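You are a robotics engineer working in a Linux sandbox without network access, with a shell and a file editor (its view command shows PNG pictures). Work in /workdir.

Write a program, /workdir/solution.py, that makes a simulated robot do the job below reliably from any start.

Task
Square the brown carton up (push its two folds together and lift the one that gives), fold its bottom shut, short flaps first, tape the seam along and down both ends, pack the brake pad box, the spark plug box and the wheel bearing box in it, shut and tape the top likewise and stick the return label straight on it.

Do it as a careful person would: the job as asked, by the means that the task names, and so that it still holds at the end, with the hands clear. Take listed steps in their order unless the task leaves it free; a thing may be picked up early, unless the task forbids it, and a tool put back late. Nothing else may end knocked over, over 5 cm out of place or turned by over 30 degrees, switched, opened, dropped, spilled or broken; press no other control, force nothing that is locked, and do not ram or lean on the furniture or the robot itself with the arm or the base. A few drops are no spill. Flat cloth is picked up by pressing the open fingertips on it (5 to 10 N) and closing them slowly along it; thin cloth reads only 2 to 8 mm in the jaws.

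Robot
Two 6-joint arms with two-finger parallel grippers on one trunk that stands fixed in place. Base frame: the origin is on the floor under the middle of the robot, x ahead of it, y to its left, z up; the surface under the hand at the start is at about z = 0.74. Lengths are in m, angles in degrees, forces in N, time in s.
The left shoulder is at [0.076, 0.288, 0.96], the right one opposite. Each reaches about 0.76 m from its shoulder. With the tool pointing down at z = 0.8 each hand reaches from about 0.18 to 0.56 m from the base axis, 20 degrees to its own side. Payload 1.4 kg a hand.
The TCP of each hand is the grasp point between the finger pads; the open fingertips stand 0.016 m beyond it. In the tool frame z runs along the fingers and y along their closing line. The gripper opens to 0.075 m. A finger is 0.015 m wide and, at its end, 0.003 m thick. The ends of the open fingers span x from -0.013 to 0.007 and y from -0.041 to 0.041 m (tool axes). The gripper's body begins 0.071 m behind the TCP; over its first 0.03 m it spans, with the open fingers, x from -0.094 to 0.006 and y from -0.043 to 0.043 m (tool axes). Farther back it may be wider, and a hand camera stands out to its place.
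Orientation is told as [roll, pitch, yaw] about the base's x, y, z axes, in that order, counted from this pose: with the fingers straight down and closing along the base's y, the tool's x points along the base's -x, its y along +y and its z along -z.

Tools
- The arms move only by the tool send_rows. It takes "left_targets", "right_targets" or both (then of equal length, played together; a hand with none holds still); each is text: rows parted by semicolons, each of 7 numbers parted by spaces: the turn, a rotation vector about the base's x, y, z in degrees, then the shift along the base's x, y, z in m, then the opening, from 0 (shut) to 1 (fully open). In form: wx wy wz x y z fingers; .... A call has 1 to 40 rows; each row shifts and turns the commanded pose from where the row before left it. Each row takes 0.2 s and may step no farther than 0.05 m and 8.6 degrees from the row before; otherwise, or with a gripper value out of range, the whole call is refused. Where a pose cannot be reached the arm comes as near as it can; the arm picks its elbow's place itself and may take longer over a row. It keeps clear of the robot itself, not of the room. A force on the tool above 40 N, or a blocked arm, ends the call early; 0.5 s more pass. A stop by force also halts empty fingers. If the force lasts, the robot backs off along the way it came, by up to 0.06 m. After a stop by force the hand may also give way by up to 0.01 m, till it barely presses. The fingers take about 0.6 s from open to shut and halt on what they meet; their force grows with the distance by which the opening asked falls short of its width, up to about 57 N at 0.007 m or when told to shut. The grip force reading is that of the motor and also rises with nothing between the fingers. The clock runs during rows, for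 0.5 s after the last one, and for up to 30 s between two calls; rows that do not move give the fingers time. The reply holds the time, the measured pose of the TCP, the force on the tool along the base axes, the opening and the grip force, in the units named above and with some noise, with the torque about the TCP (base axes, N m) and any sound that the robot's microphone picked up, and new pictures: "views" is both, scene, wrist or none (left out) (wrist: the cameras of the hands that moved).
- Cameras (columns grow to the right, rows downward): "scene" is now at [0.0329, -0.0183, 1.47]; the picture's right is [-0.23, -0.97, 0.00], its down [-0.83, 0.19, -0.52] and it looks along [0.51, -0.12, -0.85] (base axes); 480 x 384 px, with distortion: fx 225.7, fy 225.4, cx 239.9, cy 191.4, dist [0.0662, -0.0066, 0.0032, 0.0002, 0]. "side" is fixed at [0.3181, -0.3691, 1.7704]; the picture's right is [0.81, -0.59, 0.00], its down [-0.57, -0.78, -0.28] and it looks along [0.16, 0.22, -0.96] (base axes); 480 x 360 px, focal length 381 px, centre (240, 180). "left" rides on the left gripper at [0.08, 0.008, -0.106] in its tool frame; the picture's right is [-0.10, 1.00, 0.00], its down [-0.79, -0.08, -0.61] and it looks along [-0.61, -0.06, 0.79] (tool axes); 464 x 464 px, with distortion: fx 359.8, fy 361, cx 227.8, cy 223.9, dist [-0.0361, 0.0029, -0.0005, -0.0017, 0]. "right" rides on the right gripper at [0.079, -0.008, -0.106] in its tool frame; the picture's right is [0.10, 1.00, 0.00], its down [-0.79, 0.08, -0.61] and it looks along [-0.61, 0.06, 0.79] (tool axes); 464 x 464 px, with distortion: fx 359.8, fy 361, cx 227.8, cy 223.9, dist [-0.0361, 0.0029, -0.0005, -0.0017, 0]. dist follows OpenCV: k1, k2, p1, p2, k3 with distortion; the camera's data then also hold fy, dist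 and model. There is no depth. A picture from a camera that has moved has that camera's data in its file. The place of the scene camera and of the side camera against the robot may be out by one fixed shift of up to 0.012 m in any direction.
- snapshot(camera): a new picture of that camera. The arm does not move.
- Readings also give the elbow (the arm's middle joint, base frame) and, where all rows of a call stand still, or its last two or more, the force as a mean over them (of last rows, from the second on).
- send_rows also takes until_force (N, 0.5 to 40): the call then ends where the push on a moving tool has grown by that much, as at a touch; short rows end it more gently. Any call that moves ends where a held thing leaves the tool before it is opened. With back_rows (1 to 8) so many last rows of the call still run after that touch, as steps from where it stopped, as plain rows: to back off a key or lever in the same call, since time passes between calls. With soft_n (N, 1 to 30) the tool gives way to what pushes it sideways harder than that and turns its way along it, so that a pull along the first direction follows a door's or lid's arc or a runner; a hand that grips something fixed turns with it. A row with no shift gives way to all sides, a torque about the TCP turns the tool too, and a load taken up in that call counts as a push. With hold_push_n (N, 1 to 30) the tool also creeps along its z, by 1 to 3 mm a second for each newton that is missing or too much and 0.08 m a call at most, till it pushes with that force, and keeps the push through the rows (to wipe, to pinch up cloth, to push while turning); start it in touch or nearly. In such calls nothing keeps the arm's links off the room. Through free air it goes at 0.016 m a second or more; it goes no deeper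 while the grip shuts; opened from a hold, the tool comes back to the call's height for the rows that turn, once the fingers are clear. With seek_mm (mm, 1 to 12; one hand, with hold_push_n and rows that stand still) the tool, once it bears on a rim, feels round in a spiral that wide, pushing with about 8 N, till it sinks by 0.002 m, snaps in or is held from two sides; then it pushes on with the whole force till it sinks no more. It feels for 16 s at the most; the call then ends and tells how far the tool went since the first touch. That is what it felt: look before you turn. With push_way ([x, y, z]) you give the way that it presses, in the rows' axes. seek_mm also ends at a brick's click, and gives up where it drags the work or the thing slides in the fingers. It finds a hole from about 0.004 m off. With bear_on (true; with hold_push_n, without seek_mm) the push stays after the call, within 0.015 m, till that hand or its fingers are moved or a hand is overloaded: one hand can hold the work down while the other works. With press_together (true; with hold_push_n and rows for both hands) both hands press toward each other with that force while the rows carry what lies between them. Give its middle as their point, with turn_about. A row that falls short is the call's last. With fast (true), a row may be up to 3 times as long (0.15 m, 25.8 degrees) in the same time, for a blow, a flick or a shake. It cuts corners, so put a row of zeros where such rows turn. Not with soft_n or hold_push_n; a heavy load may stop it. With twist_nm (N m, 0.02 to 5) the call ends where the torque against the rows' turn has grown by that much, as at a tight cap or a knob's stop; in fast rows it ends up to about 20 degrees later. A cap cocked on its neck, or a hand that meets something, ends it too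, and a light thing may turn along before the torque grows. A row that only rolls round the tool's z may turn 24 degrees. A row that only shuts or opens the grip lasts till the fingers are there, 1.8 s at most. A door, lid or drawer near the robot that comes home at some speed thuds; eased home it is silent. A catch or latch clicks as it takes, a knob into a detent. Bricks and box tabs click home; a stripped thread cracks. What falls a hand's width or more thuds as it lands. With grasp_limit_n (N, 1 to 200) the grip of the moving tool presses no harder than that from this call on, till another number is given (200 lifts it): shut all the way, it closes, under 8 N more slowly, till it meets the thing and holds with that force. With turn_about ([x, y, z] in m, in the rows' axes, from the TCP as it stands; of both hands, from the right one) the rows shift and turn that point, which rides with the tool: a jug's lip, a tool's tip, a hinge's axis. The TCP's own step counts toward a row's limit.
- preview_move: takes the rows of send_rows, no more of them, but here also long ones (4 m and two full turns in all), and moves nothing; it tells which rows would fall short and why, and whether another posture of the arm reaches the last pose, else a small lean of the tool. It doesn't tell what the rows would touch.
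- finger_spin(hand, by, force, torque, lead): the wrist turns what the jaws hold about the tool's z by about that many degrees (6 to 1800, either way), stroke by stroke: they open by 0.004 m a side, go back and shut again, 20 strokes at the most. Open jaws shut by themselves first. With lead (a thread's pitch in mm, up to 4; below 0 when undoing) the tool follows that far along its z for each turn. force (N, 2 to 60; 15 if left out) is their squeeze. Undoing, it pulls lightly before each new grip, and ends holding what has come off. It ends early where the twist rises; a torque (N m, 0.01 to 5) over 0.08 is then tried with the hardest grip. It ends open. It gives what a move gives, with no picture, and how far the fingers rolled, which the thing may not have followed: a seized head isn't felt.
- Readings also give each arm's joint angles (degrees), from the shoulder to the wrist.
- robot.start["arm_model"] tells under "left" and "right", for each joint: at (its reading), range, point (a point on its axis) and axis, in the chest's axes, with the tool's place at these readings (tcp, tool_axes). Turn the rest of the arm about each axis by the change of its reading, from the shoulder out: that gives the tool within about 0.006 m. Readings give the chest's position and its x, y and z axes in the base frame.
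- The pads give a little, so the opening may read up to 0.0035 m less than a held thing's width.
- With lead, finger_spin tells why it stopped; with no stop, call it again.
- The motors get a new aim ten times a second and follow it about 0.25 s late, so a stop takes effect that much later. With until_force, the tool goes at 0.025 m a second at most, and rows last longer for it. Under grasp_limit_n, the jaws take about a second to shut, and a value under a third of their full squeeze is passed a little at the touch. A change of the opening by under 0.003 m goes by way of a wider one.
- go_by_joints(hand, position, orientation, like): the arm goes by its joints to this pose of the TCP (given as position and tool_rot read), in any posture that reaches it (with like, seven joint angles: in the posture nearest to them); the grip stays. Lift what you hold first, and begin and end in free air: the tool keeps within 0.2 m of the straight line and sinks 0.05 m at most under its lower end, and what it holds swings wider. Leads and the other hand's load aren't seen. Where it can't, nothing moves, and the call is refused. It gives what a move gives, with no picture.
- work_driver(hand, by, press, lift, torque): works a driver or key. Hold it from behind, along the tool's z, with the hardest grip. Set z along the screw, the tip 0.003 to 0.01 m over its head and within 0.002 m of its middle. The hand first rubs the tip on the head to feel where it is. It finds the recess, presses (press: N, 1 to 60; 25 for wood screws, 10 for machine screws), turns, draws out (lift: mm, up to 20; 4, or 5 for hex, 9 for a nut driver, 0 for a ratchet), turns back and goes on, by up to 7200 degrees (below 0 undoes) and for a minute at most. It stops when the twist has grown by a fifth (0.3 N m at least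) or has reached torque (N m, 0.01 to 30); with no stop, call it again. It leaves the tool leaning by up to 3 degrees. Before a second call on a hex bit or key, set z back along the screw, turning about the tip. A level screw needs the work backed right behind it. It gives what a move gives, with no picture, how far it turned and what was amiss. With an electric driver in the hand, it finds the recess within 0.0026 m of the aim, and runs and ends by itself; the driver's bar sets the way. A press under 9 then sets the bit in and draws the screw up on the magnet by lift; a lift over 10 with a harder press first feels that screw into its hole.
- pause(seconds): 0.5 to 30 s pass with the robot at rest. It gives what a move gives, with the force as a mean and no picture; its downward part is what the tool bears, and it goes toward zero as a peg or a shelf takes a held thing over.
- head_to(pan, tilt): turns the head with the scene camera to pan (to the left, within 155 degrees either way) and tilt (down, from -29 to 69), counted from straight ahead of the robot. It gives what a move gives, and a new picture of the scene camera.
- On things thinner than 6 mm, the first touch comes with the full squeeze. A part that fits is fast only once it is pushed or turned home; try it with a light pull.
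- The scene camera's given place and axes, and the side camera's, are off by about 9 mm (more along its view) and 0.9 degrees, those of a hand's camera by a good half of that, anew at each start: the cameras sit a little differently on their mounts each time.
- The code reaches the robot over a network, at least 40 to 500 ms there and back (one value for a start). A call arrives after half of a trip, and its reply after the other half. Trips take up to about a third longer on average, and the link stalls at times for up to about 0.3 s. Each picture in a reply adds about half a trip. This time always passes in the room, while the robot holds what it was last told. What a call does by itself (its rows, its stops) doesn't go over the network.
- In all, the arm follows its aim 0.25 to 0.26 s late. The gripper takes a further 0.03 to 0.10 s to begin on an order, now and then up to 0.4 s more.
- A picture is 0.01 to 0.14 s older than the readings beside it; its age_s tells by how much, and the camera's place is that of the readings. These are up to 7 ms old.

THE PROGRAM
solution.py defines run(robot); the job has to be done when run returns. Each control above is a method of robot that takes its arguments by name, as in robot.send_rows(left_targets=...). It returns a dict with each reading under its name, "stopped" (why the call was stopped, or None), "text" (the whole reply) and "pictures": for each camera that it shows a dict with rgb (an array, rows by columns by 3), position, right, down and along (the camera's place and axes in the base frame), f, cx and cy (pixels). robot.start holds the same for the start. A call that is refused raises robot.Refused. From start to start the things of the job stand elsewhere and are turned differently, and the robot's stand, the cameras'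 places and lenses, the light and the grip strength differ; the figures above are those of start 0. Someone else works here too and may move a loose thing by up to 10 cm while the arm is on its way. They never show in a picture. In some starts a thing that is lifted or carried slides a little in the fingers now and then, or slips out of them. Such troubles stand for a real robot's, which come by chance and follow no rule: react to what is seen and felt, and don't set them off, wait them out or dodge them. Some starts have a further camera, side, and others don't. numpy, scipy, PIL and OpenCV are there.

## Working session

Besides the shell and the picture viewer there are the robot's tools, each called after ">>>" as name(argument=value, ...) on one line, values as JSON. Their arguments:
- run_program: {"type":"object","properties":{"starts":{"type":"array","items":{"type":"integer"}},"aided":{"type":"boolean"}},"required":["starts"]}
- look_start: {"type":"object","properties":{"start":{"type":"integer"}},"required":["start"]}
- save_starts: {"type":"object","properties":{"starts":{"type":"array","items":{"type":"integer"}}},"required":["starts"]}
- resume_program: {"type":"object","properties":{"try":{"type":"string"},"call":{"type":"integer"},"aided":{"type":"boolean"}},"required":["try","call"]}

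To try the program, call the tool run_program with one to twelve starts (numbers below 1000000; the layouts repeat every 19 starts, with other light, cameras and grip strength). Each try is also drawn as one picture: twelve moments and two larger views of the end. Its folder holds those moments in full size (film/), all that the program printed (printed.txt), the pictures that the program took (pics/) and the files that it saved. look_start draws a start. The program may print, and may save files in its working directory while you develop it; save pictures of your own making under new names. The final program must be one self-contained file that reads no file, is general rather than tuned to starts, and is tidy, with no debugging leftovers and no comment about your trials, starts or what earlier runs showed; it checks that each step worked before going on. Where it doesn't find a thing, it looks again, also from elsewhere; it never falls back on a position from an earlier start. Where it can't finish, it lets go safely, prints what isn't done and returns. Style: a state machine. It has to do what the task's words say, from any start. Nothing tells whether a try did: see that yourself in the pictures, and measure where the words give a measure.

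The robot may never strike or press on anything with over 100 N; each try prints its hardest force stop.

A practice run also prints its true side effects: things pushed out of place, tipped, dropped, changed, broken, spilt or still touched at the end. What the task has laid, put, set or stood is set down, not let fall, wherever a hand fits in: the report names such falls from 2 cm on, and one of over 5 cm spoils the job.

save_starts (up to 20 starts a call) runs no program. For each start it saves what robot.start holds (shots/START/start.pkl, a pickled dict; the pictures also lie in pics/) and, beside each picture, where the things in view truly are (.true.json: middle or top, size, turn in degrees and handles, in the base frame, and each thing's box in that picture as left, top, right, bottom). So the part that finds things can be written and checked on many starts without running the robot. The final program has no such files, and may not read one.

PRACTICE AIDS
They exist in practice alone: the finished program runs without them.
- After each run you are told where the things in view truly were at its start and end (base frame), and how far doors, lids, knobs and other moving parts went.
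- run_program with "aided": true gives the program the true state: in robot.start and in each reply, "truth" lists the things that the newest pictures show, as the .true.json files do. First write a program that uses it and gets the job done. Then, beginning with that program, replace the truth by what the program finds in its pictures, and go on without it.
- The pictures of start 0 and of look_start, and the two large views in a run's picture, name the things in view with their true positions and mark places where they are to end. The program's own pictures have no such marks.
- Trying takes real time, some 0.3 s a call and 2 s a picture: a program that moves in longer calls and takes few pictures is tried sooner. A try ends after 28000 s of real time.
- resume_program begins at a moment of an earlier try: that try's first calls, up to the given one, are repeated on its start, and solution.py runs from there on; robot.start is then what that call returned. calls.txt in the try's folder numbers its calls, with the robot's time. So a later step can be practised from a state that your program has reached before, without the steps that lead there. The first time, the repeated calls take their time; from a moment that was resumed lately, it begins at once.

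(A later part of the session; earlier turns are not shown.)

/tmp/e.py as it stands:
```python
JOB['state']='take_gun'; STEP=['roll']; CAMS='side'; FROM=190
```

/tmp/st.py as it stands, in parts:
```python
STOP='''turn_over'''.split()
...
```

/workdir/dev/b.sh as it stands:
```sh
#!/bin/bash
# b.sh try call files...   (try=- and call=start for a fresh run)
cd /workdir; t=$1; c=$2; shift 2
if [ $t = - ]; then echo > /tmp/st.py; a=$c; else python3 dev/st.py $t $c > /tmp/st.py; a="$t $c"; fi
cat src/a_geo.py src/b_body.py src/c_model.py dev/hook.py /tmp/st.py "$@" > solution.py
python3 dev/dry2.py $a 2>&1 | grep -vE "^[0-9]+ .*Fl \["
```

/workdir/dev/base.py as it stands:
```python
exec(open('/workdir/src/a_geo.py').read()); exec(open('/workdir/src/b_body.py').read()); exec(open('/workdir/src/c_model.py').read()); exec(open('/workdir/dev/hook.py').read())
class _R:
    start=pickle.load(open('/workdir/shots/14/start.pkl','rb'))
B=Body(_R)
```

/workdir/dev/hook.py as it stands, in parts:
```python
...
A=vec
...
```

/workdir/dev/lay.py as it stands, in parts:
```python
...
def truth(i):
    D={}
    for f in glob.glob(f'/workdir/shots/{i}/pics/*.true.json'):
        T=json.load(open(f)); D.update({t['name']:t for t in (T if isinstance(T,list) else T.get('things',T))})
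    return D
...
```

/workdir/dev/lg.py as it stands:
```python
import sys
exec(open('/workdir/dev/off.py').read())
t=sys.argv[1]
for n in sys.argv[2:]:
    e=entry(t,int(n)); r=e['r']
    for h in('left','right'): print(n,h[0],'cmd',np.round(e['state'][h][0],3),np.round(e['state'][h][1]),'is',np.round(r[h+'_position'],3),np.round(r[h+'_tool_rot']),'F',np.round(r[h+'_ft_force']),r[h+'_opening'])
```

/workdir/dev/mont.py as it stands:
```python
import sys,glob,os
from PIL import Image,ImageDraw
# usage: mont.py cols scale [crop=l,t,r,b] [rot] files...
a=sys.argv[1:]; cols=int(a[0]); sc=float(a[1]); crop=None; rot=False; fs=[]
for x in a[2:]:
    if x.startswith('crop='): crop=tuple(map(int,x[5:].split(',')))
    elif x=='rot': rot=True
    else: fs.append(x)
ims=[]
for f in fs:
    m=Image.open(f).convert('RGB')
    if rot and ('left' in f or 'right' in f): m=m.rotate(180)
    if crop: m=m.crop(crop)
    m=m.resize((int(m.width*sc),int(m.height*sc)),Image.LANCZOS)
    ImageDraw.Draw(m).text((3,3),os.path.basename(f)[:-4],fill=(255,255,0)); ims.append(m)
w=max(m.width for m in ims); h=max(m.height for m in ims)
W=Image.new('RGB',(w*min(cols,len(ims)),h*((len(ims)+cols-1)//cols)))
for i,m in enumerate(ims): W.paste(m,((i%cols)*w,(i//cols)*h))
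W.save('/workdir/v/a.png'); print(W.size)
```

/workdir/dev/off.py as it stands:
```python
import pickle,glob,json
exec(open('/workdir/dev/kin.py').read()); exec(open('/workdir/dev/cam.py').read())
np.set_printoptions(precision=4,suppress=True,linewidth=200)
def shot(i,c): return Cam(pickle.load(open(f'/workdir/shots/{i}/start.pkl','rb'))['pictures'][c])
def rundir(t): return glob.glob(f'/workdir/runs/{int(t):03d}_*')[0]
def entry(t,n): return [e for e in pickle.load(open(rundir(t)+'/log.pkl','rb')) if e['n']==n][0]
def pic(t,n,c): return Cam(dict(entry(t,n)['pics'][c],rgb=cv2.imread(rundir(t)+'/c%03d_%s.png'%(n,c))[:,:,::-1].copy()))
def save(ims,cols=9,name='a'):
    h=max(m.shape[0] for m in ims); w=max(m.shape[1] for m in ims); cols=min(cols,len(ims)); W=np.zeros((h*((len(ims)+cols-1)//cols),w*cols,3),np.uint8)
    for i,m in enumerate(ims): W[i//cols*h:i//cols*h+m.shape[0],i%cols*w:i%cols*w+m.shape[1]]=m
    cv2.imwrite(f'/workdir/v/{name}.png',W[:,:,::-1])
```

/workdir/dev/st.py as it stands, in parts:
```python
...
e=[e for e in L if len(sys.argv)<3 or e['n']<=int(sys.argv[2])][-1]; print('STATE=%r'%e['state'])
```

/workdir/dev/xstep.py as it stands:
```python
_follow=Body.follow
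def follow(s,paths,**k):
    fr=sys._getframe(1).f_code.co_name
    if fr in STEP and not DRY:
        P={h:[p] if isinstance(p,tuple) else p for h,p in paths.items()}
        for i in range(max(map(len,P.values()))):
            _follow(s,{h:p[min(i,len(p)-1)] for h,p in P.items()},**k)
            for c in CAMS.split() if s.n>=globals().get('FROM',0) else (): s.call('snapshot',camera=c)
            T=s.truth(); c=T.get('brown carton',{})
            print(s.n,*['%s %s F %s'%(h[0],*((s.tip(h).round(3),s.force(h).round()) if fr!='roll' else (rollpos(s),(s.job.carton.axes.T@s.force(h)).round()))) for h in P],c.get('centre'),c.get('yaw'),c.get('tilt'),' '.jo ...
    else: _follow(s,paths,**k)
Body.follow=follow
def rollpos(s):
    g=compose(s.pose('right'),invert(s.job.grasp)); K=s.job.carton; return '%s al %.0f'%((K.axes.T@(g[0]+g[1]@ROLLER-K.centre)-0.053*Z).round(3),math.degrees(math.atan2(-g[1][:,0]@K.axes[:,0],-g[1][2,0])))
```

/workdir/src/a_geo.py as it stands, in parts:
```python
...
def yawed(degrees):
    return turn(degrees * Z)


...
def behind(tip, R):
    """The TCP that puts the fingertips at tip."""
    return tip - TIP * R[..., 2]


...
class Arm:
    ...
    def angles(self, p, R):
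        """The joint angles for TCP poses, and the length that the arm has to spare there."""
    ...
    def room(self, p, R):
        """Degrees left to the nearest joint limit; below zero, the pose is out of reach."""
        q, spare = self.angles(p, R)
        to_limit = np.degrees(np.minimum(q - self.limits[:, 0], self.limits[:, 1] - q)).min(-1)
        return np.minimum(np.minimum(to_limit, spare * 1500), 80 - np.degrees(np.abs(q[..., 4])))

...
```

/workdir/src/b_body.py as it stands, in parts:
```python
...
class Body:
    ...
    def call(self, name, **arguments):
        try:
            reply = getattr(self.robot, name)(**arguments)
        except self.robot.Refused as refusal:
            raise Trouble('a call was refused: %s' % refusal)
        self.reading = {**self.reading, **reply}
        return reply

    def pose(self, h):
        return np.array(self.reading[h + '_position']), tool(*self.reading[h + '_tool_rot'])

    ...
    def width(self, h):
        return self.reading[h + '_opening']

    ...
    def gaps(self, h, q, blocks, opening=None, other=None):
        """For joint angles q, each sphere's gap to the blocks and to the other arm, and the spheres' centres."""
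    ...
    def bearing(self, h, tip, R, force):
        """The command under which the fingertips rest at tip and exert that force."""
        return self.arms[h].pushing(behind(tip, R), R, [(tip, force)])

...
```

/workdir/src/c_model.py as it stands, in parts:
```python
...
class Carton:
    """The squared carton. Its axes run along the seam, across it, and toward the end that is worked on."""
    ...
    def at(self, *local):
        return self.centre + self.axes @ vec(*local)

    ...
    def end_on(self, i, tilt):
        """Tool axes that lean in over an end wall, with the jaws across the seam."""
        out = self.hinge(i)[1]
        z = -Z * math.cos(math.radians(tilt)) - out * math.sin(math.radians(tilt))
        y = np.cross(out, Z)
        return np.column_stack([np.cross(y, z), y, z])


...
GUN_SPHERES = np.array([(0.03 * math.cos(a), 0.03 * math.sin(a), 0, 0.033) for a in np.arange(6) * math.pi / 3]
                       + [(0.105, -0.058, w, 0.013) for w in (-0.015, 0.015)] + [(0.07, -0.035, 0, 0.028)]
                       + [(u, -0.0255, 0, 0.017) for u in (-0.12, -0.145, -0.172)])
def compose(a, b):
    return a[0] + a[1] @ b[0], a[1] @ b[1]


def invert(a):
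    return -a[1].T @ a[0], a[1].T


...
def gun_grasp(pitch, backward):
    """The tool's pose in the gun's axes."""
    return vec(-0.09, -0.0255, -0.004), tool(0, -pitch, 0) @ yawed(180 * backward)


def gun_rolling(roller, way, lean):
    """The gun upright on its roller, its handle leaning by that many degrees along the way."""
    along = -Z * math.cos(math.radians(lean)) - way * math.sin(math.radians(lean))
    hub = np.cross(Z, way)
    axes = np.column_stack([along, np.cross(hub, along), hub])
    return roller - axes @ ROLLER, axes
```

>>> resume_program(try="052_start14", call=123, aided=true)

```text
start 14: the program ran to its end; ended at 282 s after 10 calls; force stops 0; side effects: none; picture: runs/053_start14/film.png
truly, at the start (base frame, m): brown carton middle [0.46, -0.06, 0.742], turned -90.0 degrees; brake pad box middle [0.321, 0.267, 0.757], turned -93.0 degrees; brown carton inside top [0.415, -0.06, 0.828], turned -90.0 degrees; spark plug box middle [0.365, 0.119, 0.753], turned -65.0 degrees; wheel bearing box middle [0.545, 0.323, 0.752], turned 61.0 degrees; return label middle [0.585, 0.19, 0.815], turned -90.0 degrees; brown carton front bottom flap middle [0.366, -0.06, 0.742], turned to 0.0 degrees (shut 90.0, open 0.0); brown carton left bottom flap middle [0.37, -0.025, 0.749], turned to 0.0 degrees (shut 90.0, open 0.0); brown carton back bottom flap middle [0.366, -0.23, 0.752], turned to 0.0 degrees (shut 90.0, open 0.0); brown carton left wall middle [0.46, -0.025, 0.749], turned to 2.0 degrees (shut 90.0, open 0.0); brown carton back wall middle [0.46, -0.23, 0.752], turned to 178.0 degrees (shut 90.0, open 0.0); brown carton left top flap middle [0.55, -0.025, 0.749], turned to 0.0 degrees (shut 90.0, open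 0.0); brown carton front top flap middle [0.554, -0.06, 0.742], turned to 0.0 degrees (shut 90.0, open 0.0); label feeder middle [0.611, 0.19, 0.777], turned -90.0 degrees; brown carton back top flap middle [0.554, -0.23, 0.752], turned to 0.0 degrees (shut 90.0, open 0.0)
truly, at the end (base frame, m): brown carton middle [0.359, -0.268, 0.876], turned -58.0 degrees; brake pad box middle [0.321, 0.267, 0.757], turned -93.0 degrees; brown carton inside top [0.432, -0.222, 0.921], turned -58.0 degrees; spark plug box middle [0.365, 0.12, 0.753], turned -66.0 degrees; wheel bearing box middle [0.545, 0.323, 0.752], turned 61.0 degrees; return label middle [0.585, 0.19, 0.815], turned -90.0 degrees; red tape gun middle [0.515, -0.581, 0.769], turned -2.0 degrees; brown carton right wall middle [0.497, -0.324, 0.876], turned to 90.3 degrees (shut 90.0, open 0.0); brown carton right top flap middle [0.497, -0.325, 0.787], turned to -0.1 degrees (shut 90.0, open 0.0); brown carton right bottom flap middle [0.474, -0.288, 0.92], turned to 93.6 degrees (shut 90.0, open 0.0); blue tray middle [0.475, -0.895, 0.752], turned -90.0 degrees; brown carton front top flap middle [0.359, -0.268, 0.783], turned to -0.0 degrees (shut 90.0, open 0.0); brown carton front bottom flap middle [0.388, -0.25, 0.953], turned to 53.4 degrees (shut 90.0, open 0.0); brown carton back bottom flap middle [0.478, -0.192, 0.956], turned to 47.8 degrees (shut 90.0, open 0.0); brown carton back wall middle [0.505, -0.175, 0.876], turned to 89.7 degrees (shut 90.0, open 0.0); brown carton back top flap middle [0.505, -0.175, 0.783], turned to 0.3 degrees (shut 90.0, open 0.0)
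truly, parts that move: brown carton front bottom flap turns from 90 (shut) to 0 (open) degrees: 0 at the start, -1.4 to 90.4 on the way, 53.4 at the end; brown carton left bottom flap turns from 90 (shut) to 0 (open) degrees: 0 at the start, 0 to 92.2 on the way, 91.6 at the end; brown carton back bottom flap turns from 90 (shut) to 0 (open) degrees: 0 at the start, -1.4 to 90.4 on the way, 47.8 at the end; brown carton left wall turns from 90 (shut) to 0 (open) degrees: 2 at the start, 2 to 92.1 on the way, 90.3 at the end; brown carton back wall turns from 90 (shut) to 0 (open) degrees: 178 at the start, 87.9 to 178 on the way, 89.7 at the end; brown carton left top flap turns from 90 (shut) to 0 (open) degrees: 0 at the start, 0 to 0 on the way, 0 at the end; brown carton front top flap turns from 90 (shut) to 0 (open) degrees: 0 at the start, 0 to 4 on the way, -0 at the end; brown carton back top flap turns from 90 (shut) to 0 (open) degrees: 0 at the start, -2.7 to 1.3 on the way, 0.3 at the end
## 123 take_gun
TROUBLE 133 a move was cut short: stopped in row 2 (right hand): the held thing left the tool; the commanded pose is now the measured one [] [954, 919, 1159, 264]
```

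```bash
cd /workdir; sed -n 919p runs/053_*/solution.py; python3 dev/lg.py 053 126 127 128 129 130 131 132 133 | grep " r "; cat runs/053_*/calls.txt | tail -9; python3 dev/mont.py 6 1.6 crop=290,110,430,250 runs/053_*/film/*.png
```

```text
        body.follow({'right': [self.gun_holding((gun[0] + 0.01 * Z, gun[1])), self.gun_holding((gun[0] - 0.004 * Z, gun[1]), weight=0)]}, step=0.01)
126 r cmd [ 0.434 -0.507  0.805] [  0. -20.  10.] is [ 0.433 -0.506  0.817] [ -1. -20.  10.] F [-0.  1.  1.] 0.056
127 r cmd [ 0.435 -0.507  0.77 ] [  1. -20.  10.] is [ 0.433 -0.507  0.781] [  0. -20.  10.] F [ 1. -1.  1.] 0.056
128 r cmd [ 0.435 -0.507  0.755] [  1. -20.  10.] is [ 0.436 -0.508  0.767] [ -0. -20.  10.] F [-0.  0.  1.] 0.056
129 r cmd [ 0.433 -0.506  0.753] [  1. -20.  10.] is [ 0.437 -0.508  0.765] [ -0. -21.  10.] F [-1. -1.  1.] 0.056
130 r cmd [ 0.433 -0.506  0.753] [  1. -20.  10.] is [ 0.437 -0.508  0.765] [ -0. -21.  10.] F [ 0. -0.  4.] 0.0218
131 r cmd [ 0.447 -0.511  0.828] [ -1. -23.  11.] is [ 0.428 -0.503  0.802] [  1. -19.  10.] F [ 0.  0. -5.] 0.0218
132 r cmd [ 0.489 -0.587  0.83 ] [ -2. -22.  36.] is [ 0.49  -0.589  0.839] [ -4. -22.  35.] F [-4.  2.  0.] 0.0003
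133 r cmd [ 0.489 -0.587  0.839] [ -3. -22.  36.] is [ 0.489 -0.587  0.839] [ -3. -22.  36.] F [0. 0. 1.] 0.0003
125 272.4 s send_rows
126 273.4 s send_rows
127 274.5 s send_rows
128 275.4 s send_rows
129 276.3 s send_rows
130 277.6 s send_rows
131 279.6 s send_rows
132 281.1 s send_rows
133 282.0 s send_rows
(1344, 448)
```

View /workdir/v/a.png

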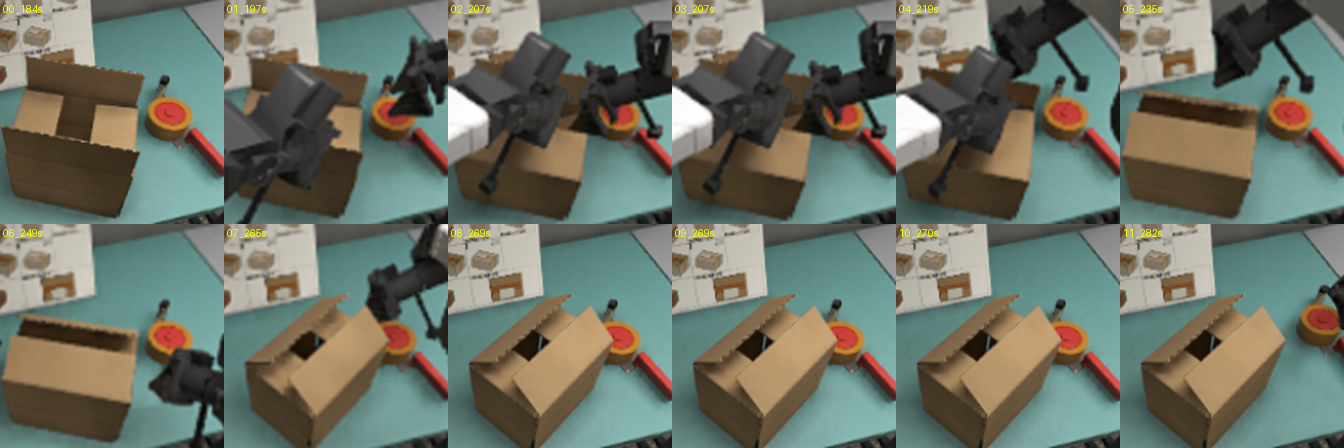

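```bash
cd /workdir; cat > dev/y5.py <<'E'
def exp(b):
    def say():
        b.call('snapshot',camera='scene'); t=b.truth().get('red tape gun',{}); print(b.n,b.pose('right')[0],b.reading['right_tool_rot'],b.width('right'),b.reading['right_gripper_force'],t.get('centre'),t.get('yaw'),t.get('tilt'),t.get('handles'))
    say(); b.call('snapshot',camera='right'); b.call('pause',seconds=3); say()
    p,R=b.aim['right']
    for k in (0.25,0.5,0.75,1):
        b.follow({'right':(p+k*A(0.042,-0.076,0),yawed(25*k)@R)}); say()
E
dev/b.sh 053 131 dev/y5.py | grep BAD; python3 - <<'E'
exec(open('/workdir/dev/off.py').read())
for t,ns in ((33,range(146,172)),(53,(130,131))):
  for n in ns:
    r=entry(t,n)['r']
    if r['right_opening']<0.03: print(t,n,r['right_position'],r['right_opening'],r['right_gripper_force'])
E
```

```text
33 146 [0.3341, -0.1375, 0.9964] 0.0 35.8
33 147 [0.3341, -0.1374, 0.9967] 0.0 35.4
33 153 [0.4385, -0.5091, 0.7665] 0.0217 51.0
33 154 [0.4385, -0.5091, 0.7664] 0.0217 50.5
33 155 [0.4596, -0.5589, 0.7674] 0.0217 50.7
33 165 [0.4591, -0.5593, 0.7652] 0.0221 51.1
33 166 [0.4591, -0.5593, 0.7652] 0.0221 50.5
33 167 [0.4591, -0.5593, 0.7652] 0.0221 50.5
33 168 [0.4569, -0.5569, 0.8247] 0.0221 51.1
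33 169 [0.4569, -0.5569, 0.8247] 0.0221 51.1
33 170 [0.4762, -0.2605, 1.0829] 0.0221 50.9
33 171 [0.4762, -0.2605, 1.0829] 0.0221 50.9
53 130 [0.4368, -0.5081, 0.7648] 0.0218 50.8
53 131 [0.4283, -0.5032, 0.8019] 0.0218 51.1
```

>>> resume_program(try="053_start14", call=131, aided=true)

```text
start 14: the program ran to its end; ended at 289 s after 12 calls; force stops 0; side effects: rt gun is still touched; picture: runs/054_start14/film.png
truly, at the start (base frame, m): brown carton middle [0.46, -0.06, 0.742], turned -90.0 degrees; brake pad box middle [0.321, 0.267, 0.757], turned -93.0 degrees; brown carton inside top [0.415, -0.06, 0.828], turned -90.0 degrees; spark plug box middle [0.365, 0.119, 0.753], turned -65.0 degrees; wheel bearing box middle [0.545, 0.323, 0.752], turned 61.0 degrees; return label middle [0.585, 0.19, 0.815], turned -90.0 degrees; brown carton front bottom flap middle [0.366, -0.06, 0.742], turned to 0.0 degrees (shut 90.0, open 0.0); brown carton left bottom flap middle [0.37, -0.025, 0.749], turned to 0.0 degrees (shut 90.0, open 0.0); brown carton back bottom flap middle [0.366, -0.23, 0.752], turned to 0.0 degrees (shut 90.0, open 0.0); brown carton left wall middle [0.46, -0.025, 0.749], turned to 2.0 degrees (shut 90.0, open 0.0); brown carton back wall middle [0.46, -0.23, 0.752], turned to 178.0 degrees (shut 90.0, open 0.0); brown carton left top flap middle [0.55, -0.025, 0.749], turned to 0.0 degrees (shut 90.0, open 0.0); brown carton front top flap middle [0.554, -0.06, 0.742], turned to 0.0 degrees (shut 90.0, open 0.0); label feeder middle [0.611, 0.19, 0.777], turned -90.0 degrees; brown carton back top flap middle [0.554, -0.23, 0.752], turned to 0.0 degrees (shut 90.0, open 0.0)
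truly, at the end (base frame, m): brown carton middle [0.359, -0.268, 0.876], turned -58.0 degrees; brake pad box middle [0.321, 0.267, 0.757], turned -93.0 degrees; brown carton inside top [0.432, -0.222, 0.921], turned -58.0 degrees; spark plug box middle [0.365, 0.12, 0.753], turned -66.0 degrees; wheel bearing box middle [0.545, 0.323, 0.752], turned 61.0 degrees; return label middle [0.585, 0.19, 0.815], turned -90.0 degrees; red tape gun middle [0.509, -0.54, 0.823], turned 33.0 degrees; brown carton right top flap middle [0.497, -0.325, 0.787], turned to -0.1 degrees (shut 90.0, open 0.0); brown carton right wall middle [0.497, -0.324, 0.876], turned to 90.3 degrees (shut 90.0, open 0.0); brown carton right bottom flap middle [0.474, -0.288, 0.92], turned to 93.6 degrees (shut 90.0, open 0.0); blue tray middle [0.475, -0.895, 0.752], turned -90.0 degrees; brown carton front top flap middle [0.359, -0.268, 0.783], turned to -0.0 degrees (shut 90.0, open 0.0); brown carton front bottom flap middle [0.388, -0.25, 0.953], turned to 53.4 degrees (shut 90.0, open 0.0); brown carton back top flap middle [0.505, -0.175, 0.783], turned to 0.3 degrees (shut 90.0, open 0.0); brown carton back wall middle [0.505, -0.175, 0.876], turned to 89.7 degrees (shut 90.0, open 0.0); brown carton back bottom flap middle [0.478, -0.192, 0.956], turned to 47.8 degrees (shut 90.0, open 0.0)
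truly, parts that move: brown carton front bottom flap turns from 90 (shut) to 0 (open) degrees: 0 at the start, 0 to 53.4 on the way, 53.4 at the end; brown carton left bottom flap turns from 90 (shut) to 0 (open) degrees: 0 at the start, 0 to 91.6 on the way, 91.6 at the end; brown carton back bottom flap turns from 90 (shut) to 0 (open) degrees: 0 at the start, 0 to 47.8 on the way, 47.8 at the end; brown carton left wall turns from 90 (shut) to 0 (open) degrees: 2 at the start, 2 to 2 on the way, 2 at the end; brown carton back wall turns from 90 (shut) to 0 (open) degrees: 178 at the start, 89.7 to 178 on the way, 89.7 at the end; brown carton left top flap turns from 90 (shut) to 0 (open) degrees: 0 at the start, 0 to 0 on the way, 0 at the end; brown carton front top flap turns from 90 (shut) to 0 (open) degrees: 0 at the start, 0 to 0 on the way, -0 at the end; brown carton back top flap turns from 90 (shut) to 0 (open) degrees: 0 at the start, 0 to 0.3 on the way, 0.3 at the end
132 [ 0.4283 -0.5032  0.8017] [1.0, -18.9, 9.8] 0.0217 51.6 [0.474, -0.473, 0.802] 8.0 3 [[0.384, -0.503, 0.806]]
135 [ 0.4268 -0.5026  0.8023] [1.2, -18.6, 9.7] 0.0217 50.8 [0.474, -0.473, 0.803] 8.0 3 [[0.384, -0.504, 0.807]]
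137 [ 0.448  -0.5319  0.8276] [-2.6, -21.3, 15.3] 0.0217 51.2 [0.488, -0.496, 0.826] 13.0 1 [[0.401, -0.534, 0.827]]
139 [ 0.4551 -0.5486  0.8229] [-1.9, -20.2, 21.6] 0.0217 51.3 [0.494, -0.508, 0.824] 20.0 1 [[0.412, -0.556, 0.826]]
141 [ 0.4698 -0.5713  0.8234] [-2.0, -20.4, 28.0] 0.0217 51.5 [0.503, -0.525, 0.825] 26.0 1 [[0.427, -0.582, 0.826]]
143 [ 0.4794 -0.5909  0.8229] [-1.7, -20.3, 34.5] 0.0217 50.7 [0.51, -0.541, 0.824] 33.0 1 [[0.44, -0.606, 0.825]]
```

```bash
cd /workdir; cat > dev/j.sh <<'E'
#!/bin/bash
# j.sh TRY CALL [STOP states] | j.sh - START [STOP]; PY="python appended", job state = last mark <= CALL
cd /workdir; t=$1; c=$2; echo "STOP='''$3'''.split()" > /tmp/st.py
if [ $t = - ]; then a=$c; else python3 dev/st.py $t $c >> /tmp/st.py; a="$t $c"
python3 -c "
import pickle,glob;print('JOB=%r'%[m for m in pickle.load(open(glob.glob('runs/${t}_*/marks.pkl')[0],'rb')) if m['n']<=$c][-1])" >> /tmp/st.py; fi
echo "STEP=[]; CAMS='side'; $PY" > /tmp/e.py
cat src/a_geo.py src/b_body.py src/c_model.py $EYES src/e_job.py dev/hook.py dev/truth.py /tmp/st.py dev/jhook.py /tmp/e.py dev/xroute.py dev/xstep.py $EXTRA > solution.py
python3 dev/dry2.py $a 2>&1 | grep -vE "^[0-9]+ .*Fl \["
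E
PY="STEP=['roll']; FROM=200" dev/j.sh 053 133 "turn_over"
```

```text
## 133 take_gun
## 146 take_gun
## 155 tape
   corner 0.82 [ 81.  65. 180.]
## 212 turn_over
```

>>> resume_program(try="053_start14", call=133, aided=true)

```text
start 14: the program ran to its end; ended at 294 s after 8 calls; force stops 0; side effects: rt gun on the floor; picture: runs/055_start14/film.png
truly, at the start (base frame, m): brown carton middle [0.46, -0.06, 0.742], turned -90.0 degrees; brake pad box middle [0.321, 0.267, 0.757], turned -93.0 degrees; brown carton inside top [0.415, -0.06, 0.828], turned -90.0 degrees; spark plug box middle [0.365, 0.119, 0.753], turned -65.0 degrees; wheel bearing box middle [0.545, 0.323, 0.752], turned 61.0 degrees; return label middle [0.585, 0.19, 0.815], turned -90.0 degrees; brown carton front bottom flap middle [0.366, -0.06, 0.742], turned to 0.0 degrees (shut 90.0, open 0.0); brown carton left bottom flap middle [0.37, -0.025, 0.749], turned to 0.0 degrees (shut 90.0, open 0.0); brown carton back bottom flap middle [0.366, -0.23, 0.752], turned to 0.0 degrees (shut 90.0, open 0.0); brown carton left wall middle [0.46, -0.025, 0.749], turned to 2.0 degrees (shut 90.0, open 0.0); brown carton back wall middle [0.46, -0.23, 0.752], turned to 178.0 degrees (shut 90.0, open 0.0); brown carton left top flap middle [0.55, -0.025, 0.749], turned to 0.0 degrees (shut 90.0, open 0.0); brown carton front top flap middle [0.554, -0.06, 0.742], turned to 0.0 degrees (shut 90.0, open 0.0); label feeder middle [0.611, 0.19, 0.777], turned -90.0 degrees; brown carton back top flap middle [0.554, -0.23, 0.752], turned to 0.0 degrees (shut 90.0, open 0.0)
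truly, at the end (base frame, m): brown carton middle [0.359, -0.268, 0.876], turned -58.0 degrees; brake pad box middle [0.321, 0.267, 0.757], turned -93.0 degrees; brown carton inside top [0.432, -0.222, 0.921], turned -58.0 degrees; spark plug box middle [0.365, 0.12, 0.753], turned -66.0 degrees; wheel bearing box middle [0.545, 0.323, 0.752], turned 61.0 degrees; return label middle [0.585, 0.19, 0.815], turned -90.0 degrees; brown carton front top flap middle [0.359, -0.268, 0.783], turned to -0.0 degrees (shut 90.0, open 0.0); brown carton front bottom flap middle [0.388, -0.25, 0.953], turned to 53.4 degrees (shut 90.0, open 0.0); brown carton right bottom flap middle [0.474, -0.288, 0.92], turned to 93.6 degrees (shut 90.0, open 0.0); brown carton right top flap middle [0.497, -0.325, 0.787], turned to -0.1 degrees (shut 90.0, open 0.0); yellow filter element middle [0.02, 0.875, 0.769], turned 0.0 degrees; brown carton left bottom flap middle [0.391, -0.155, 0.922], turned to 91.6 degrees (shut 90.0, open 0.0)
truly, parts that move: brown carton front bottom flap turns from 90 (shut) to 0 (open) degrees: 0 at the start, 0 to 53.4 on the way, 53.4 at the end; brown carton left bottom flap turns from 90 (shut) to 0 (open) degrees: 0 at the start, 0 to 91.6 on the way, 91.6 at the end; brown carton back bottom flap turns from 90 (shut) to 0 (open) degrees: 0 at the start, 0 to 47.8 on the way, 47.8 at the end; brown carton left wall turns from 90 (shut) to 0 (open) degrees: 2 at the start, 2 to 2 on the way, 2 at the end; brown carton back wall turns from 90 (shut) to 0 (open) degrees: 178 at the start, 89.7 to 178 on the way, 89.7 at the end; brown carton left top flap turns from 90 (shut) to 0 (open) degrees: 0 at the start, 0 to 0 on the way, 0 at the end; brown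 carton front top flap turns from 90 (shut) to 0 (open) degrees: 0 at the start, 0 to 0 on the way, -0 at the end; brown carton back top flap turns from 90 (shut) to 0 (open) degrees: 0 at the start, 0 to 0.3 on the way, 0.3 at the end
## 133 take_gun
   >> 136 : thud, thud
   >> 137 : thud
TROUBLE 141 the hand missed the handle of the tape gun [] [953, 909]
```

```bash
cd /workdir; head -12 runs/055_*/calls.txt | cut -c1-80; tail -9 runs/055_*/calls.txt; python3 dev/lg.py 055 134 135 136 | grep " r "; ls runs/055_*/film; python3 dev/mont.py 3 1.3 crop=200,80,480,300 runs/053_*/film/11*.png runs/055_*/film/09*.png runs/055_*/film/1*.png runs/055_*/c*scene.png runs/054_*/c143_scene.png
```

```text
1 2.8 s send_rows
2 6.3 s send_rows
3 7.7 s head_to
4 8.0 s snapshot
5 13.3 s send_rows
6 16.1 s send_rows
7 16.2 s snapshot
8 16.5 s snapshot
9 16.8 s snapshot
10 18.2 s send_rows
11 19.4 s send_rows
12 19.6 s snapshot
133 283.6 s send_rows
134 286.9 s send_rows
135 287.1 s snapshot
136 288.2 s send_rows
137 289.3 s send_rows
138 290.3 s send_rows
139 291.2 s send_rows
140 292.1 s send_rows
141 293.7 s send_rows
134 r cmd [ 0.17 -0.55  1.02] [  0. -15. -60.] is [ 0.158 -0.542  0.936] [  3. -10. -59.] F [ 1. -1. -5.] 0.0217
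135 r cmd [ 0.17 -0.55  1.02] [  0. -15. -60.] is [ 0.158 -0.542  0.936] [  3. -10. -59.] F [ 1. -1. -5.] 0.0217
136 r cmd [ 0.16  -0.533  0.987] [ -0. -20. -61.] is [ 0.146 -0.519  0.908] [  3. -14. -61.] F [ 2. -1.  1.] 0.0557
00_278s.png
01_278s.png
02_278s.png
03_287s.png
04_287s.png
05_287s.png
06_287s.png
07_287s.png
08_287s.png
09_294s.png
10_294s.png
11_294s.png
(1092, 572)
```

View /workdir/v/a.png

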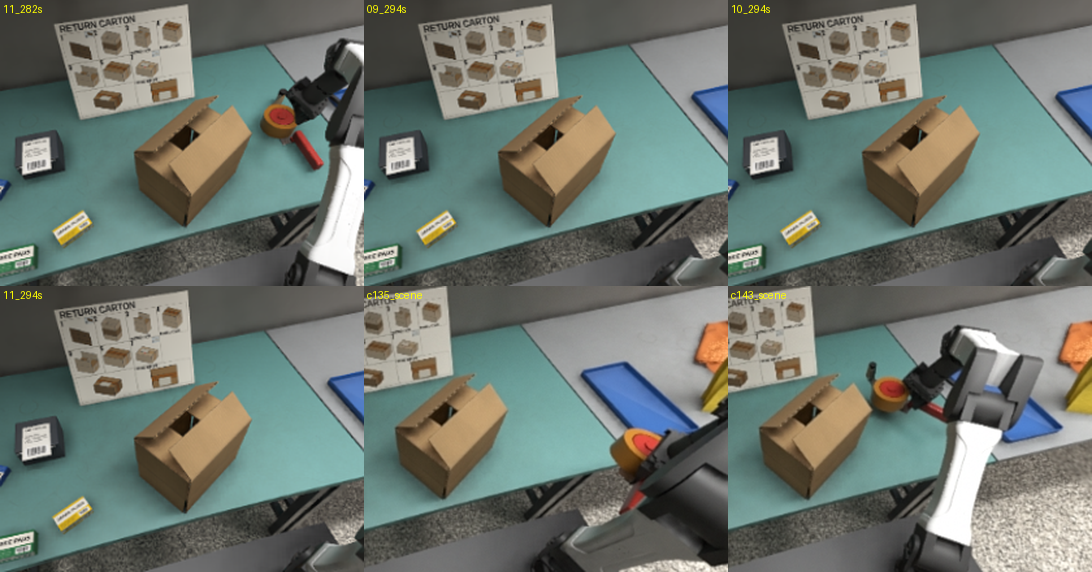

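```bash
cd /workdir
PY="JOB['state']='take_gun'; STEP=['roll']; FROM=190" dev/j.sh 052 123 "turn_over" | tail -1
```

```text
## 201 turn_over
```

>>> resume_program(try="052_start14", call=123, aided=true)

```text
start 14: the program ran to its end; ended at 344 s after 48 calls; force stops 0; side effects: rt carton front bottom is still touched; rt gun is still touched; picture: runs/056_start14/film.png
truly, at the start (base frame, m): brown carton middle [0.46, -0.06, 0.742], turned -90.0 degrees; brake pad box middle [0.321, 0.267, 0.757], turned -93.0 degrees; brown carton inside top [0.415, -0.06, 0.828], turned -90.0 degrees; spark plug box middle [0.365, 0.119, 0.753], turned -65.0 degrees; wheel bearing box middle [0.545, 0.323, 0.752], turned 61.0 degrees; return label middle [0.585, 0.19, 0.815], turned -90.0 degrees; brown carton front bottom flap middle [0.366, -0.06, 0.742], turned to 0.0 degrees (shut 90.0, open 0.0); brown carton left bottom flap middle [0.37, -0.025, 0.749], turned to 0.0 degrees (shut 90.0, open 0.0); brown carton back bottom flap middle [0.366, -0.23, 0.752], turned to 0.0 degrees (shut 90.0, open 0.0); brown carton left wall middle [0.46, -0.025, 0.749], turned to 2.0 degrees (shut 90.0, open 0.0); brown carton back wall middle [0.46, -0.23, 0.752], turned to 178.0 degrees (shut 90.0, open 0.0); brown carton left top flap middle [0.55, -0.025, 0.749], turned to 0.0 degrees (shut 90.0, open 0.0); brown carton front top flap middle [0.554, -0.06, 0.742], turned to 0.0 degrees (shut 90.0, open 0.0); label feeder middle [0.611, 0.19, 0.777], turned -90.0 degrees; brown carton back top flap middle [0.554, -0.23, 0.752], turned to 0.0 degrees (shut 90.0, open 0.0)
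truly, at the end (base frame, m): brown carton middle [0.349, -0.253, 0.876], turned -64.0 degrees; brake pad box middle [0.321, 0.267, 0.757], turned -93.0 degrees; brown carton inside top [0.427, -0.215, 0.921], turned -64.0 degrees; spark plug box middle [0.365, 0.12, 0.753], turned -66.0 degrees; wheel bearing box middle [0.545, 0.323, 0.752], turned 61.0 degrees; return label middle [0.585, 0.19, 0.815], turned -90.0 degrees; brown carton left bottom flap middle [0.393, -0.142, 0.921], turned to 93.0 degrees (shut 90.0, open 0.0); brown carton front bottom flap middle [0.388, -0.234, 0.927], turned to 90.5 degrees (shut 90.0, open 0.0); red tape gun middle [0.435, -0.226, 1.09], turned -56.0 degrees; brown carton left wall middle [0.374, -0.104, 0.876], turned to 90.9 degrees (shut 90.0, open 0.0); brown carton back bottom flap middle [0.482, -0.186, 0.962], turned to 35.6 degrees (shut 90.0, open 0.0); brown carton back wall middle [0.504, -0.175, 0.876], turned to 89.1 degrees (shut 90.0, open 0.0); brown carton right bottom flap middle [0.46, -0.285, 0.919], turned to 95.0 degrees (shut 90.0, open 0.0); brown carton left top flap middle [0.374, -0.104, 0.786], turned to 0.0 degrees (shut 90.0, open 0.0); brown carton front top flap middle [0.348, -0.253, 0.783], turned to -1.2 degrees (shut 90.0, open 0.0); brown carton right wall middle [0.48, -0.323, 0.876], turned to 90.9 degrees (shut 90.0, open 0.0)
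truly, parts that move: brown carton front bottom flap turns from 90 (shut) to 0 (open) degrees: 0 at the start, 0 to 90.5 on the way, 90.5 at the end; brown carton left bottom flap turns from 90 (shut) to 0 (open) degrees: 0 at the start, 0 to 93 on the way, 93 at the end; brown carton back bottom flap turns from 90 (shut) to 0 (open) degrees: 0 at the start, 0 to 57.7 on the way, 35.6 at the end; brown carton left wall turns from 90 (shut) to 0 (open) degrees: 2 at the start, 2 to 91.4 on the way, 90.9 at the end; brown carton back wall turns from 90 (shut) to 0 (open) degrees: 178 at the start, 88.6 to 178 on the way, 89.1 at the end; brown carton left top flap turns from 90 (shut) to 0 (open) degrees: 0 at the start, 0 to 0 on the way, 0 at the end; brown carton front top flap turns from 90 (shut) to 0 (open) degrees: 0 at the start, -1.3 to 0 on the way, -1.2 at the end; brown carton back top flap turns from 90 (shut) to 0 (open) degrees: 0 at the start, 0 to 4.6 on the way, 4.6 at the end
5.] [0.366, -0.267, 0.876] -58.0 90 lbf 92 fbf 81 lw 91 bbf 54 bw 89 rbf 94 rw 91
154 r [-0.179 -0.004 -0.034] al -19 F [ 4.  2. -5.] [0.366, -0.267, 0.876] -58.0 90 lbf 92 fbf 81 lw 91 bbf 54 bw 89 rbf 94 rw 91
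   >> 155 : rip
155 r [-0.143 -0.005 -0.052] al -22 F [-9.  0. -3.] [0.366, -0.267, 0.876] -58.0 90 lbf 92 fbf 81 lw 91 bbf 54 bw 89 rbf 94 rw 91
156 r [-0.143 -0.006 -0.046] al -21 F [-9. -0. -4.] [0.366, -0.267, 0.876] -58.0 90 lbf 92 fbf 81 lw 91 bbf 54 bw 89 rbf 94 rw 91
157 r [-0.142 -0.006 -0.038] al -21 F [-6. -0. -6.] [0.366, -0.267, 0.876] -58.0 90 lbf 92 fbf 81 lw 91 bbf 54 bw 89 rbf 94 rw 91
   >> 158 : rip
158 r [-0.142 -0.006 -0.023] al -20 F [-5.  0. -6.] [0.366, -0.267, 0.876] -58.0 90 lbf 92 fbf 81 lw 91 bbf 54 bw 89 rbf 94 rw 91
   >> 159 : rip
159 r [-0.142 -0.006 -0.004] al -20 F [-5. -1. -6.] [0.366, -0.267, 0.876] -58.0 90 lbf 92 fbf 81 lw 91 bbf 54 bw 89 rbf 94 rw 91
160 r [-0.14  -0.005  0.012] al -16 F [-5. -1. -1.] [0.366, -0.267, 0.876] -58.0 90 lbf 92 fbf 81 lw 91 bbf 54 bw 89 rbf 94 rw 91
161 r [-0.141 -0.003  0.018] al -10 F [-4. -1. -2.] [0.366, -0.267, 0.876] -58.0 90 lbf 92 fbf 81 lw 91 bbf 54 bw 89 rbf 94 rw 91
162 r [-0.137 -0.004  0.028] al -1 F [-3. -1. -2.] [0.366, -0.267, 0.876] -58.0 90 lbf 92 fbf 81 lw 91 bbf 54 bw 89 rbf 94 rw 91
163 r [-0.135 -0.004  0.03 ] al 10 F [-2. -1. -1.] [0.366, -0.267, 0.876] -58.0 90 lbf 92 fbf 81 lw 91 bbf 54 bw 89 rbf 94 rw 91
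164 r [-0.134 -0.006  0.033] al 22 F [-2. -2. -1.] [0.366, -0.267, 0.876] -58.0 90 lbf 92 fbf 81 lw 91 bbf 54 bw 89 rbf 94 rw 91
165 r [-0.137  0.008  0.012] al 28 F [-4. -2.  2.] [0.366, -0.267, 0.876] -58.0 90 lbf 92 fbf 82 lw 91 bbf 55 bw 89 rbf 94 rw 91
166 r [-0.134  0.008  0.013] al 30 F [-7. -1.  0.] [0.366, -0.267, 0.876] -58.0 90 lbf 92 fbf 82 lw 91 bbf 55 bw 89 rbf 94 rw 91
167 r [-0.127  0.016  0.012] al 31 F [-9. -0. -1.] [0.363, -0.265, 0.876] -59.0 90 lbf 92 fbf 82 lw 91 bbf 55 bw 89 rbf 94 rw 91
168 r [-0.115  0.027  0.011] al 32 F [-10.   1.  -1.] [0.351, -0.257, 0.876] -63.0 90 lbf 92 fbf 87 lw 91 bbf 58 bw 89 rbf 94 rw 91
169 r [-0.035 -0.006  0.019] al 25 F [-1. -0.  3.] [0.349, -0.253, 0.876] -64.0 90 lbf 92 fbf 90 lw 91 bbf 39 bw 89 rbf 94 rw 91
   >> 170 : snap
170 r [-0.013 -0.012  0.018] al 24 F [-2. -1.  4.] [0.349, -0.253, 0.876] -64.0 90 lbf 93 fbf 90 lw 91 bbf 36 bw 89 rbf 95 rw 91
TROUBLE 171 a move was cut short: out of reach ['row 2 (row 2: the arm would meet the other arm; short by 0.01 m and 1.0 degrees)'] [994, 1159, 264]
```

```bash
cd /workdir; grep -E "roller|##" runs/056_*/printed.txt; cat > /tmp/p1.py <<'E'
exec(open('/workdir/dev/base.py').read())
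g=gun_grasp(20,True); hub,axes=invert(g); B.load['right']=np.c_[hub+GUN_SPHERES[:,:3]@axes.T,GUN_SPHERES[:,3]]
for c in ((0.43,-0.22),(0.39,-0.22)):
  K=Carton(A(*c,0.876),yawed(123),[90]*4); T=K.axes[:,0]
  for s in (0.06,0.085):
    for tilt in (35,45,55):
        R=K.end_on(0,tilt); t=K.at(s,0,0.0535); p=behind(t,R); q=B.arms['left'].angles(p,R)[0]
        cmd=B.bearing('left',t,R,-20*Z); c1=B.bearing('left',t,R,-1*Z)
        F=np.linalg.norm(cmd[0]-p)/np.linalg.norm(c1[0]-p)
        print(c,s,tilt,'room %.0f F %.1f'%(B.arms['left'].room(p,R),F),*[[int(1000*B.gaps('left',q,[],0.5,compose(gun_rolling(K.at(st,0,0.065),T,al),g))[0].min()) for st in(-0.09,-0.07,-0.05,-0.03,-0.015)] for al in (15,25)])
E
python3 /tmp/p1.py
```

```text
## 123 take_gun
## 135 take_gun
## 144 tape
   roller off [ 0.0091  0.0056 -0.0045]
(0.43, -0.22) 0.06 35 room 36 F 14.8 [28, 12, 0, -8, -14] [-8, -17, -19, -24, -37]
(0.43, -0.22) 0.06 45 room 63 F 10.6 [61, 44, 27, 13, 3] [21, 5, -8, -16, -17]
(0.43, -0.22) 0.06 55 room 77 F 8.5 [97, 79, 62, 45, 32] [55, 38, 21, 6, -2]
(0.43, -0.22) 0.085 35 room 46 F 15.9 [49, 32, 16, 2, -4] [10, -4, -15, -19, -17]
(0.43, -0.22) 0.085 45 room 67 F 11.3 [84, 66, 48, 31, 20] [42, 25, 9, -5, -13]
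(0.43, -0.22) 0.085 55 room 76 F 9.0 [119, 102, 84, 66, 53] [77, 60, 42, 25, 13]
(0.39, -0.22) 0.06 35 room 46 F 15.8 [26, 10, -2, -11, -15] [-10, -21, -23, -24, -37]
(0.39, -0.22) 0.06 45 room 67 F 11.2 [60, 43, 26, 11, 1] [19, 3, -10, -19, -21]
(0.39, -0.22) 0.06 55 room 77 F 8.9 [96, 78, 61, 43, 30] [54, 36, 19, 4, -4]
(0.39, -0.22) 0.085 35 room 50 F 17.1 [48, 30, 14, 0, -7] [8, -7, -19, -23, -20]
(0.39, -0.22) 0.085 45 room 70 F 12.0 [83, 65, 47, 30, 18] [41, 24, 7, -7, -16]
(0.39, -0.22) 0.085 55 room 70 F 9.4 [83, 83, 83, 65, 52] [77, 59, 41, 24, 12]
```

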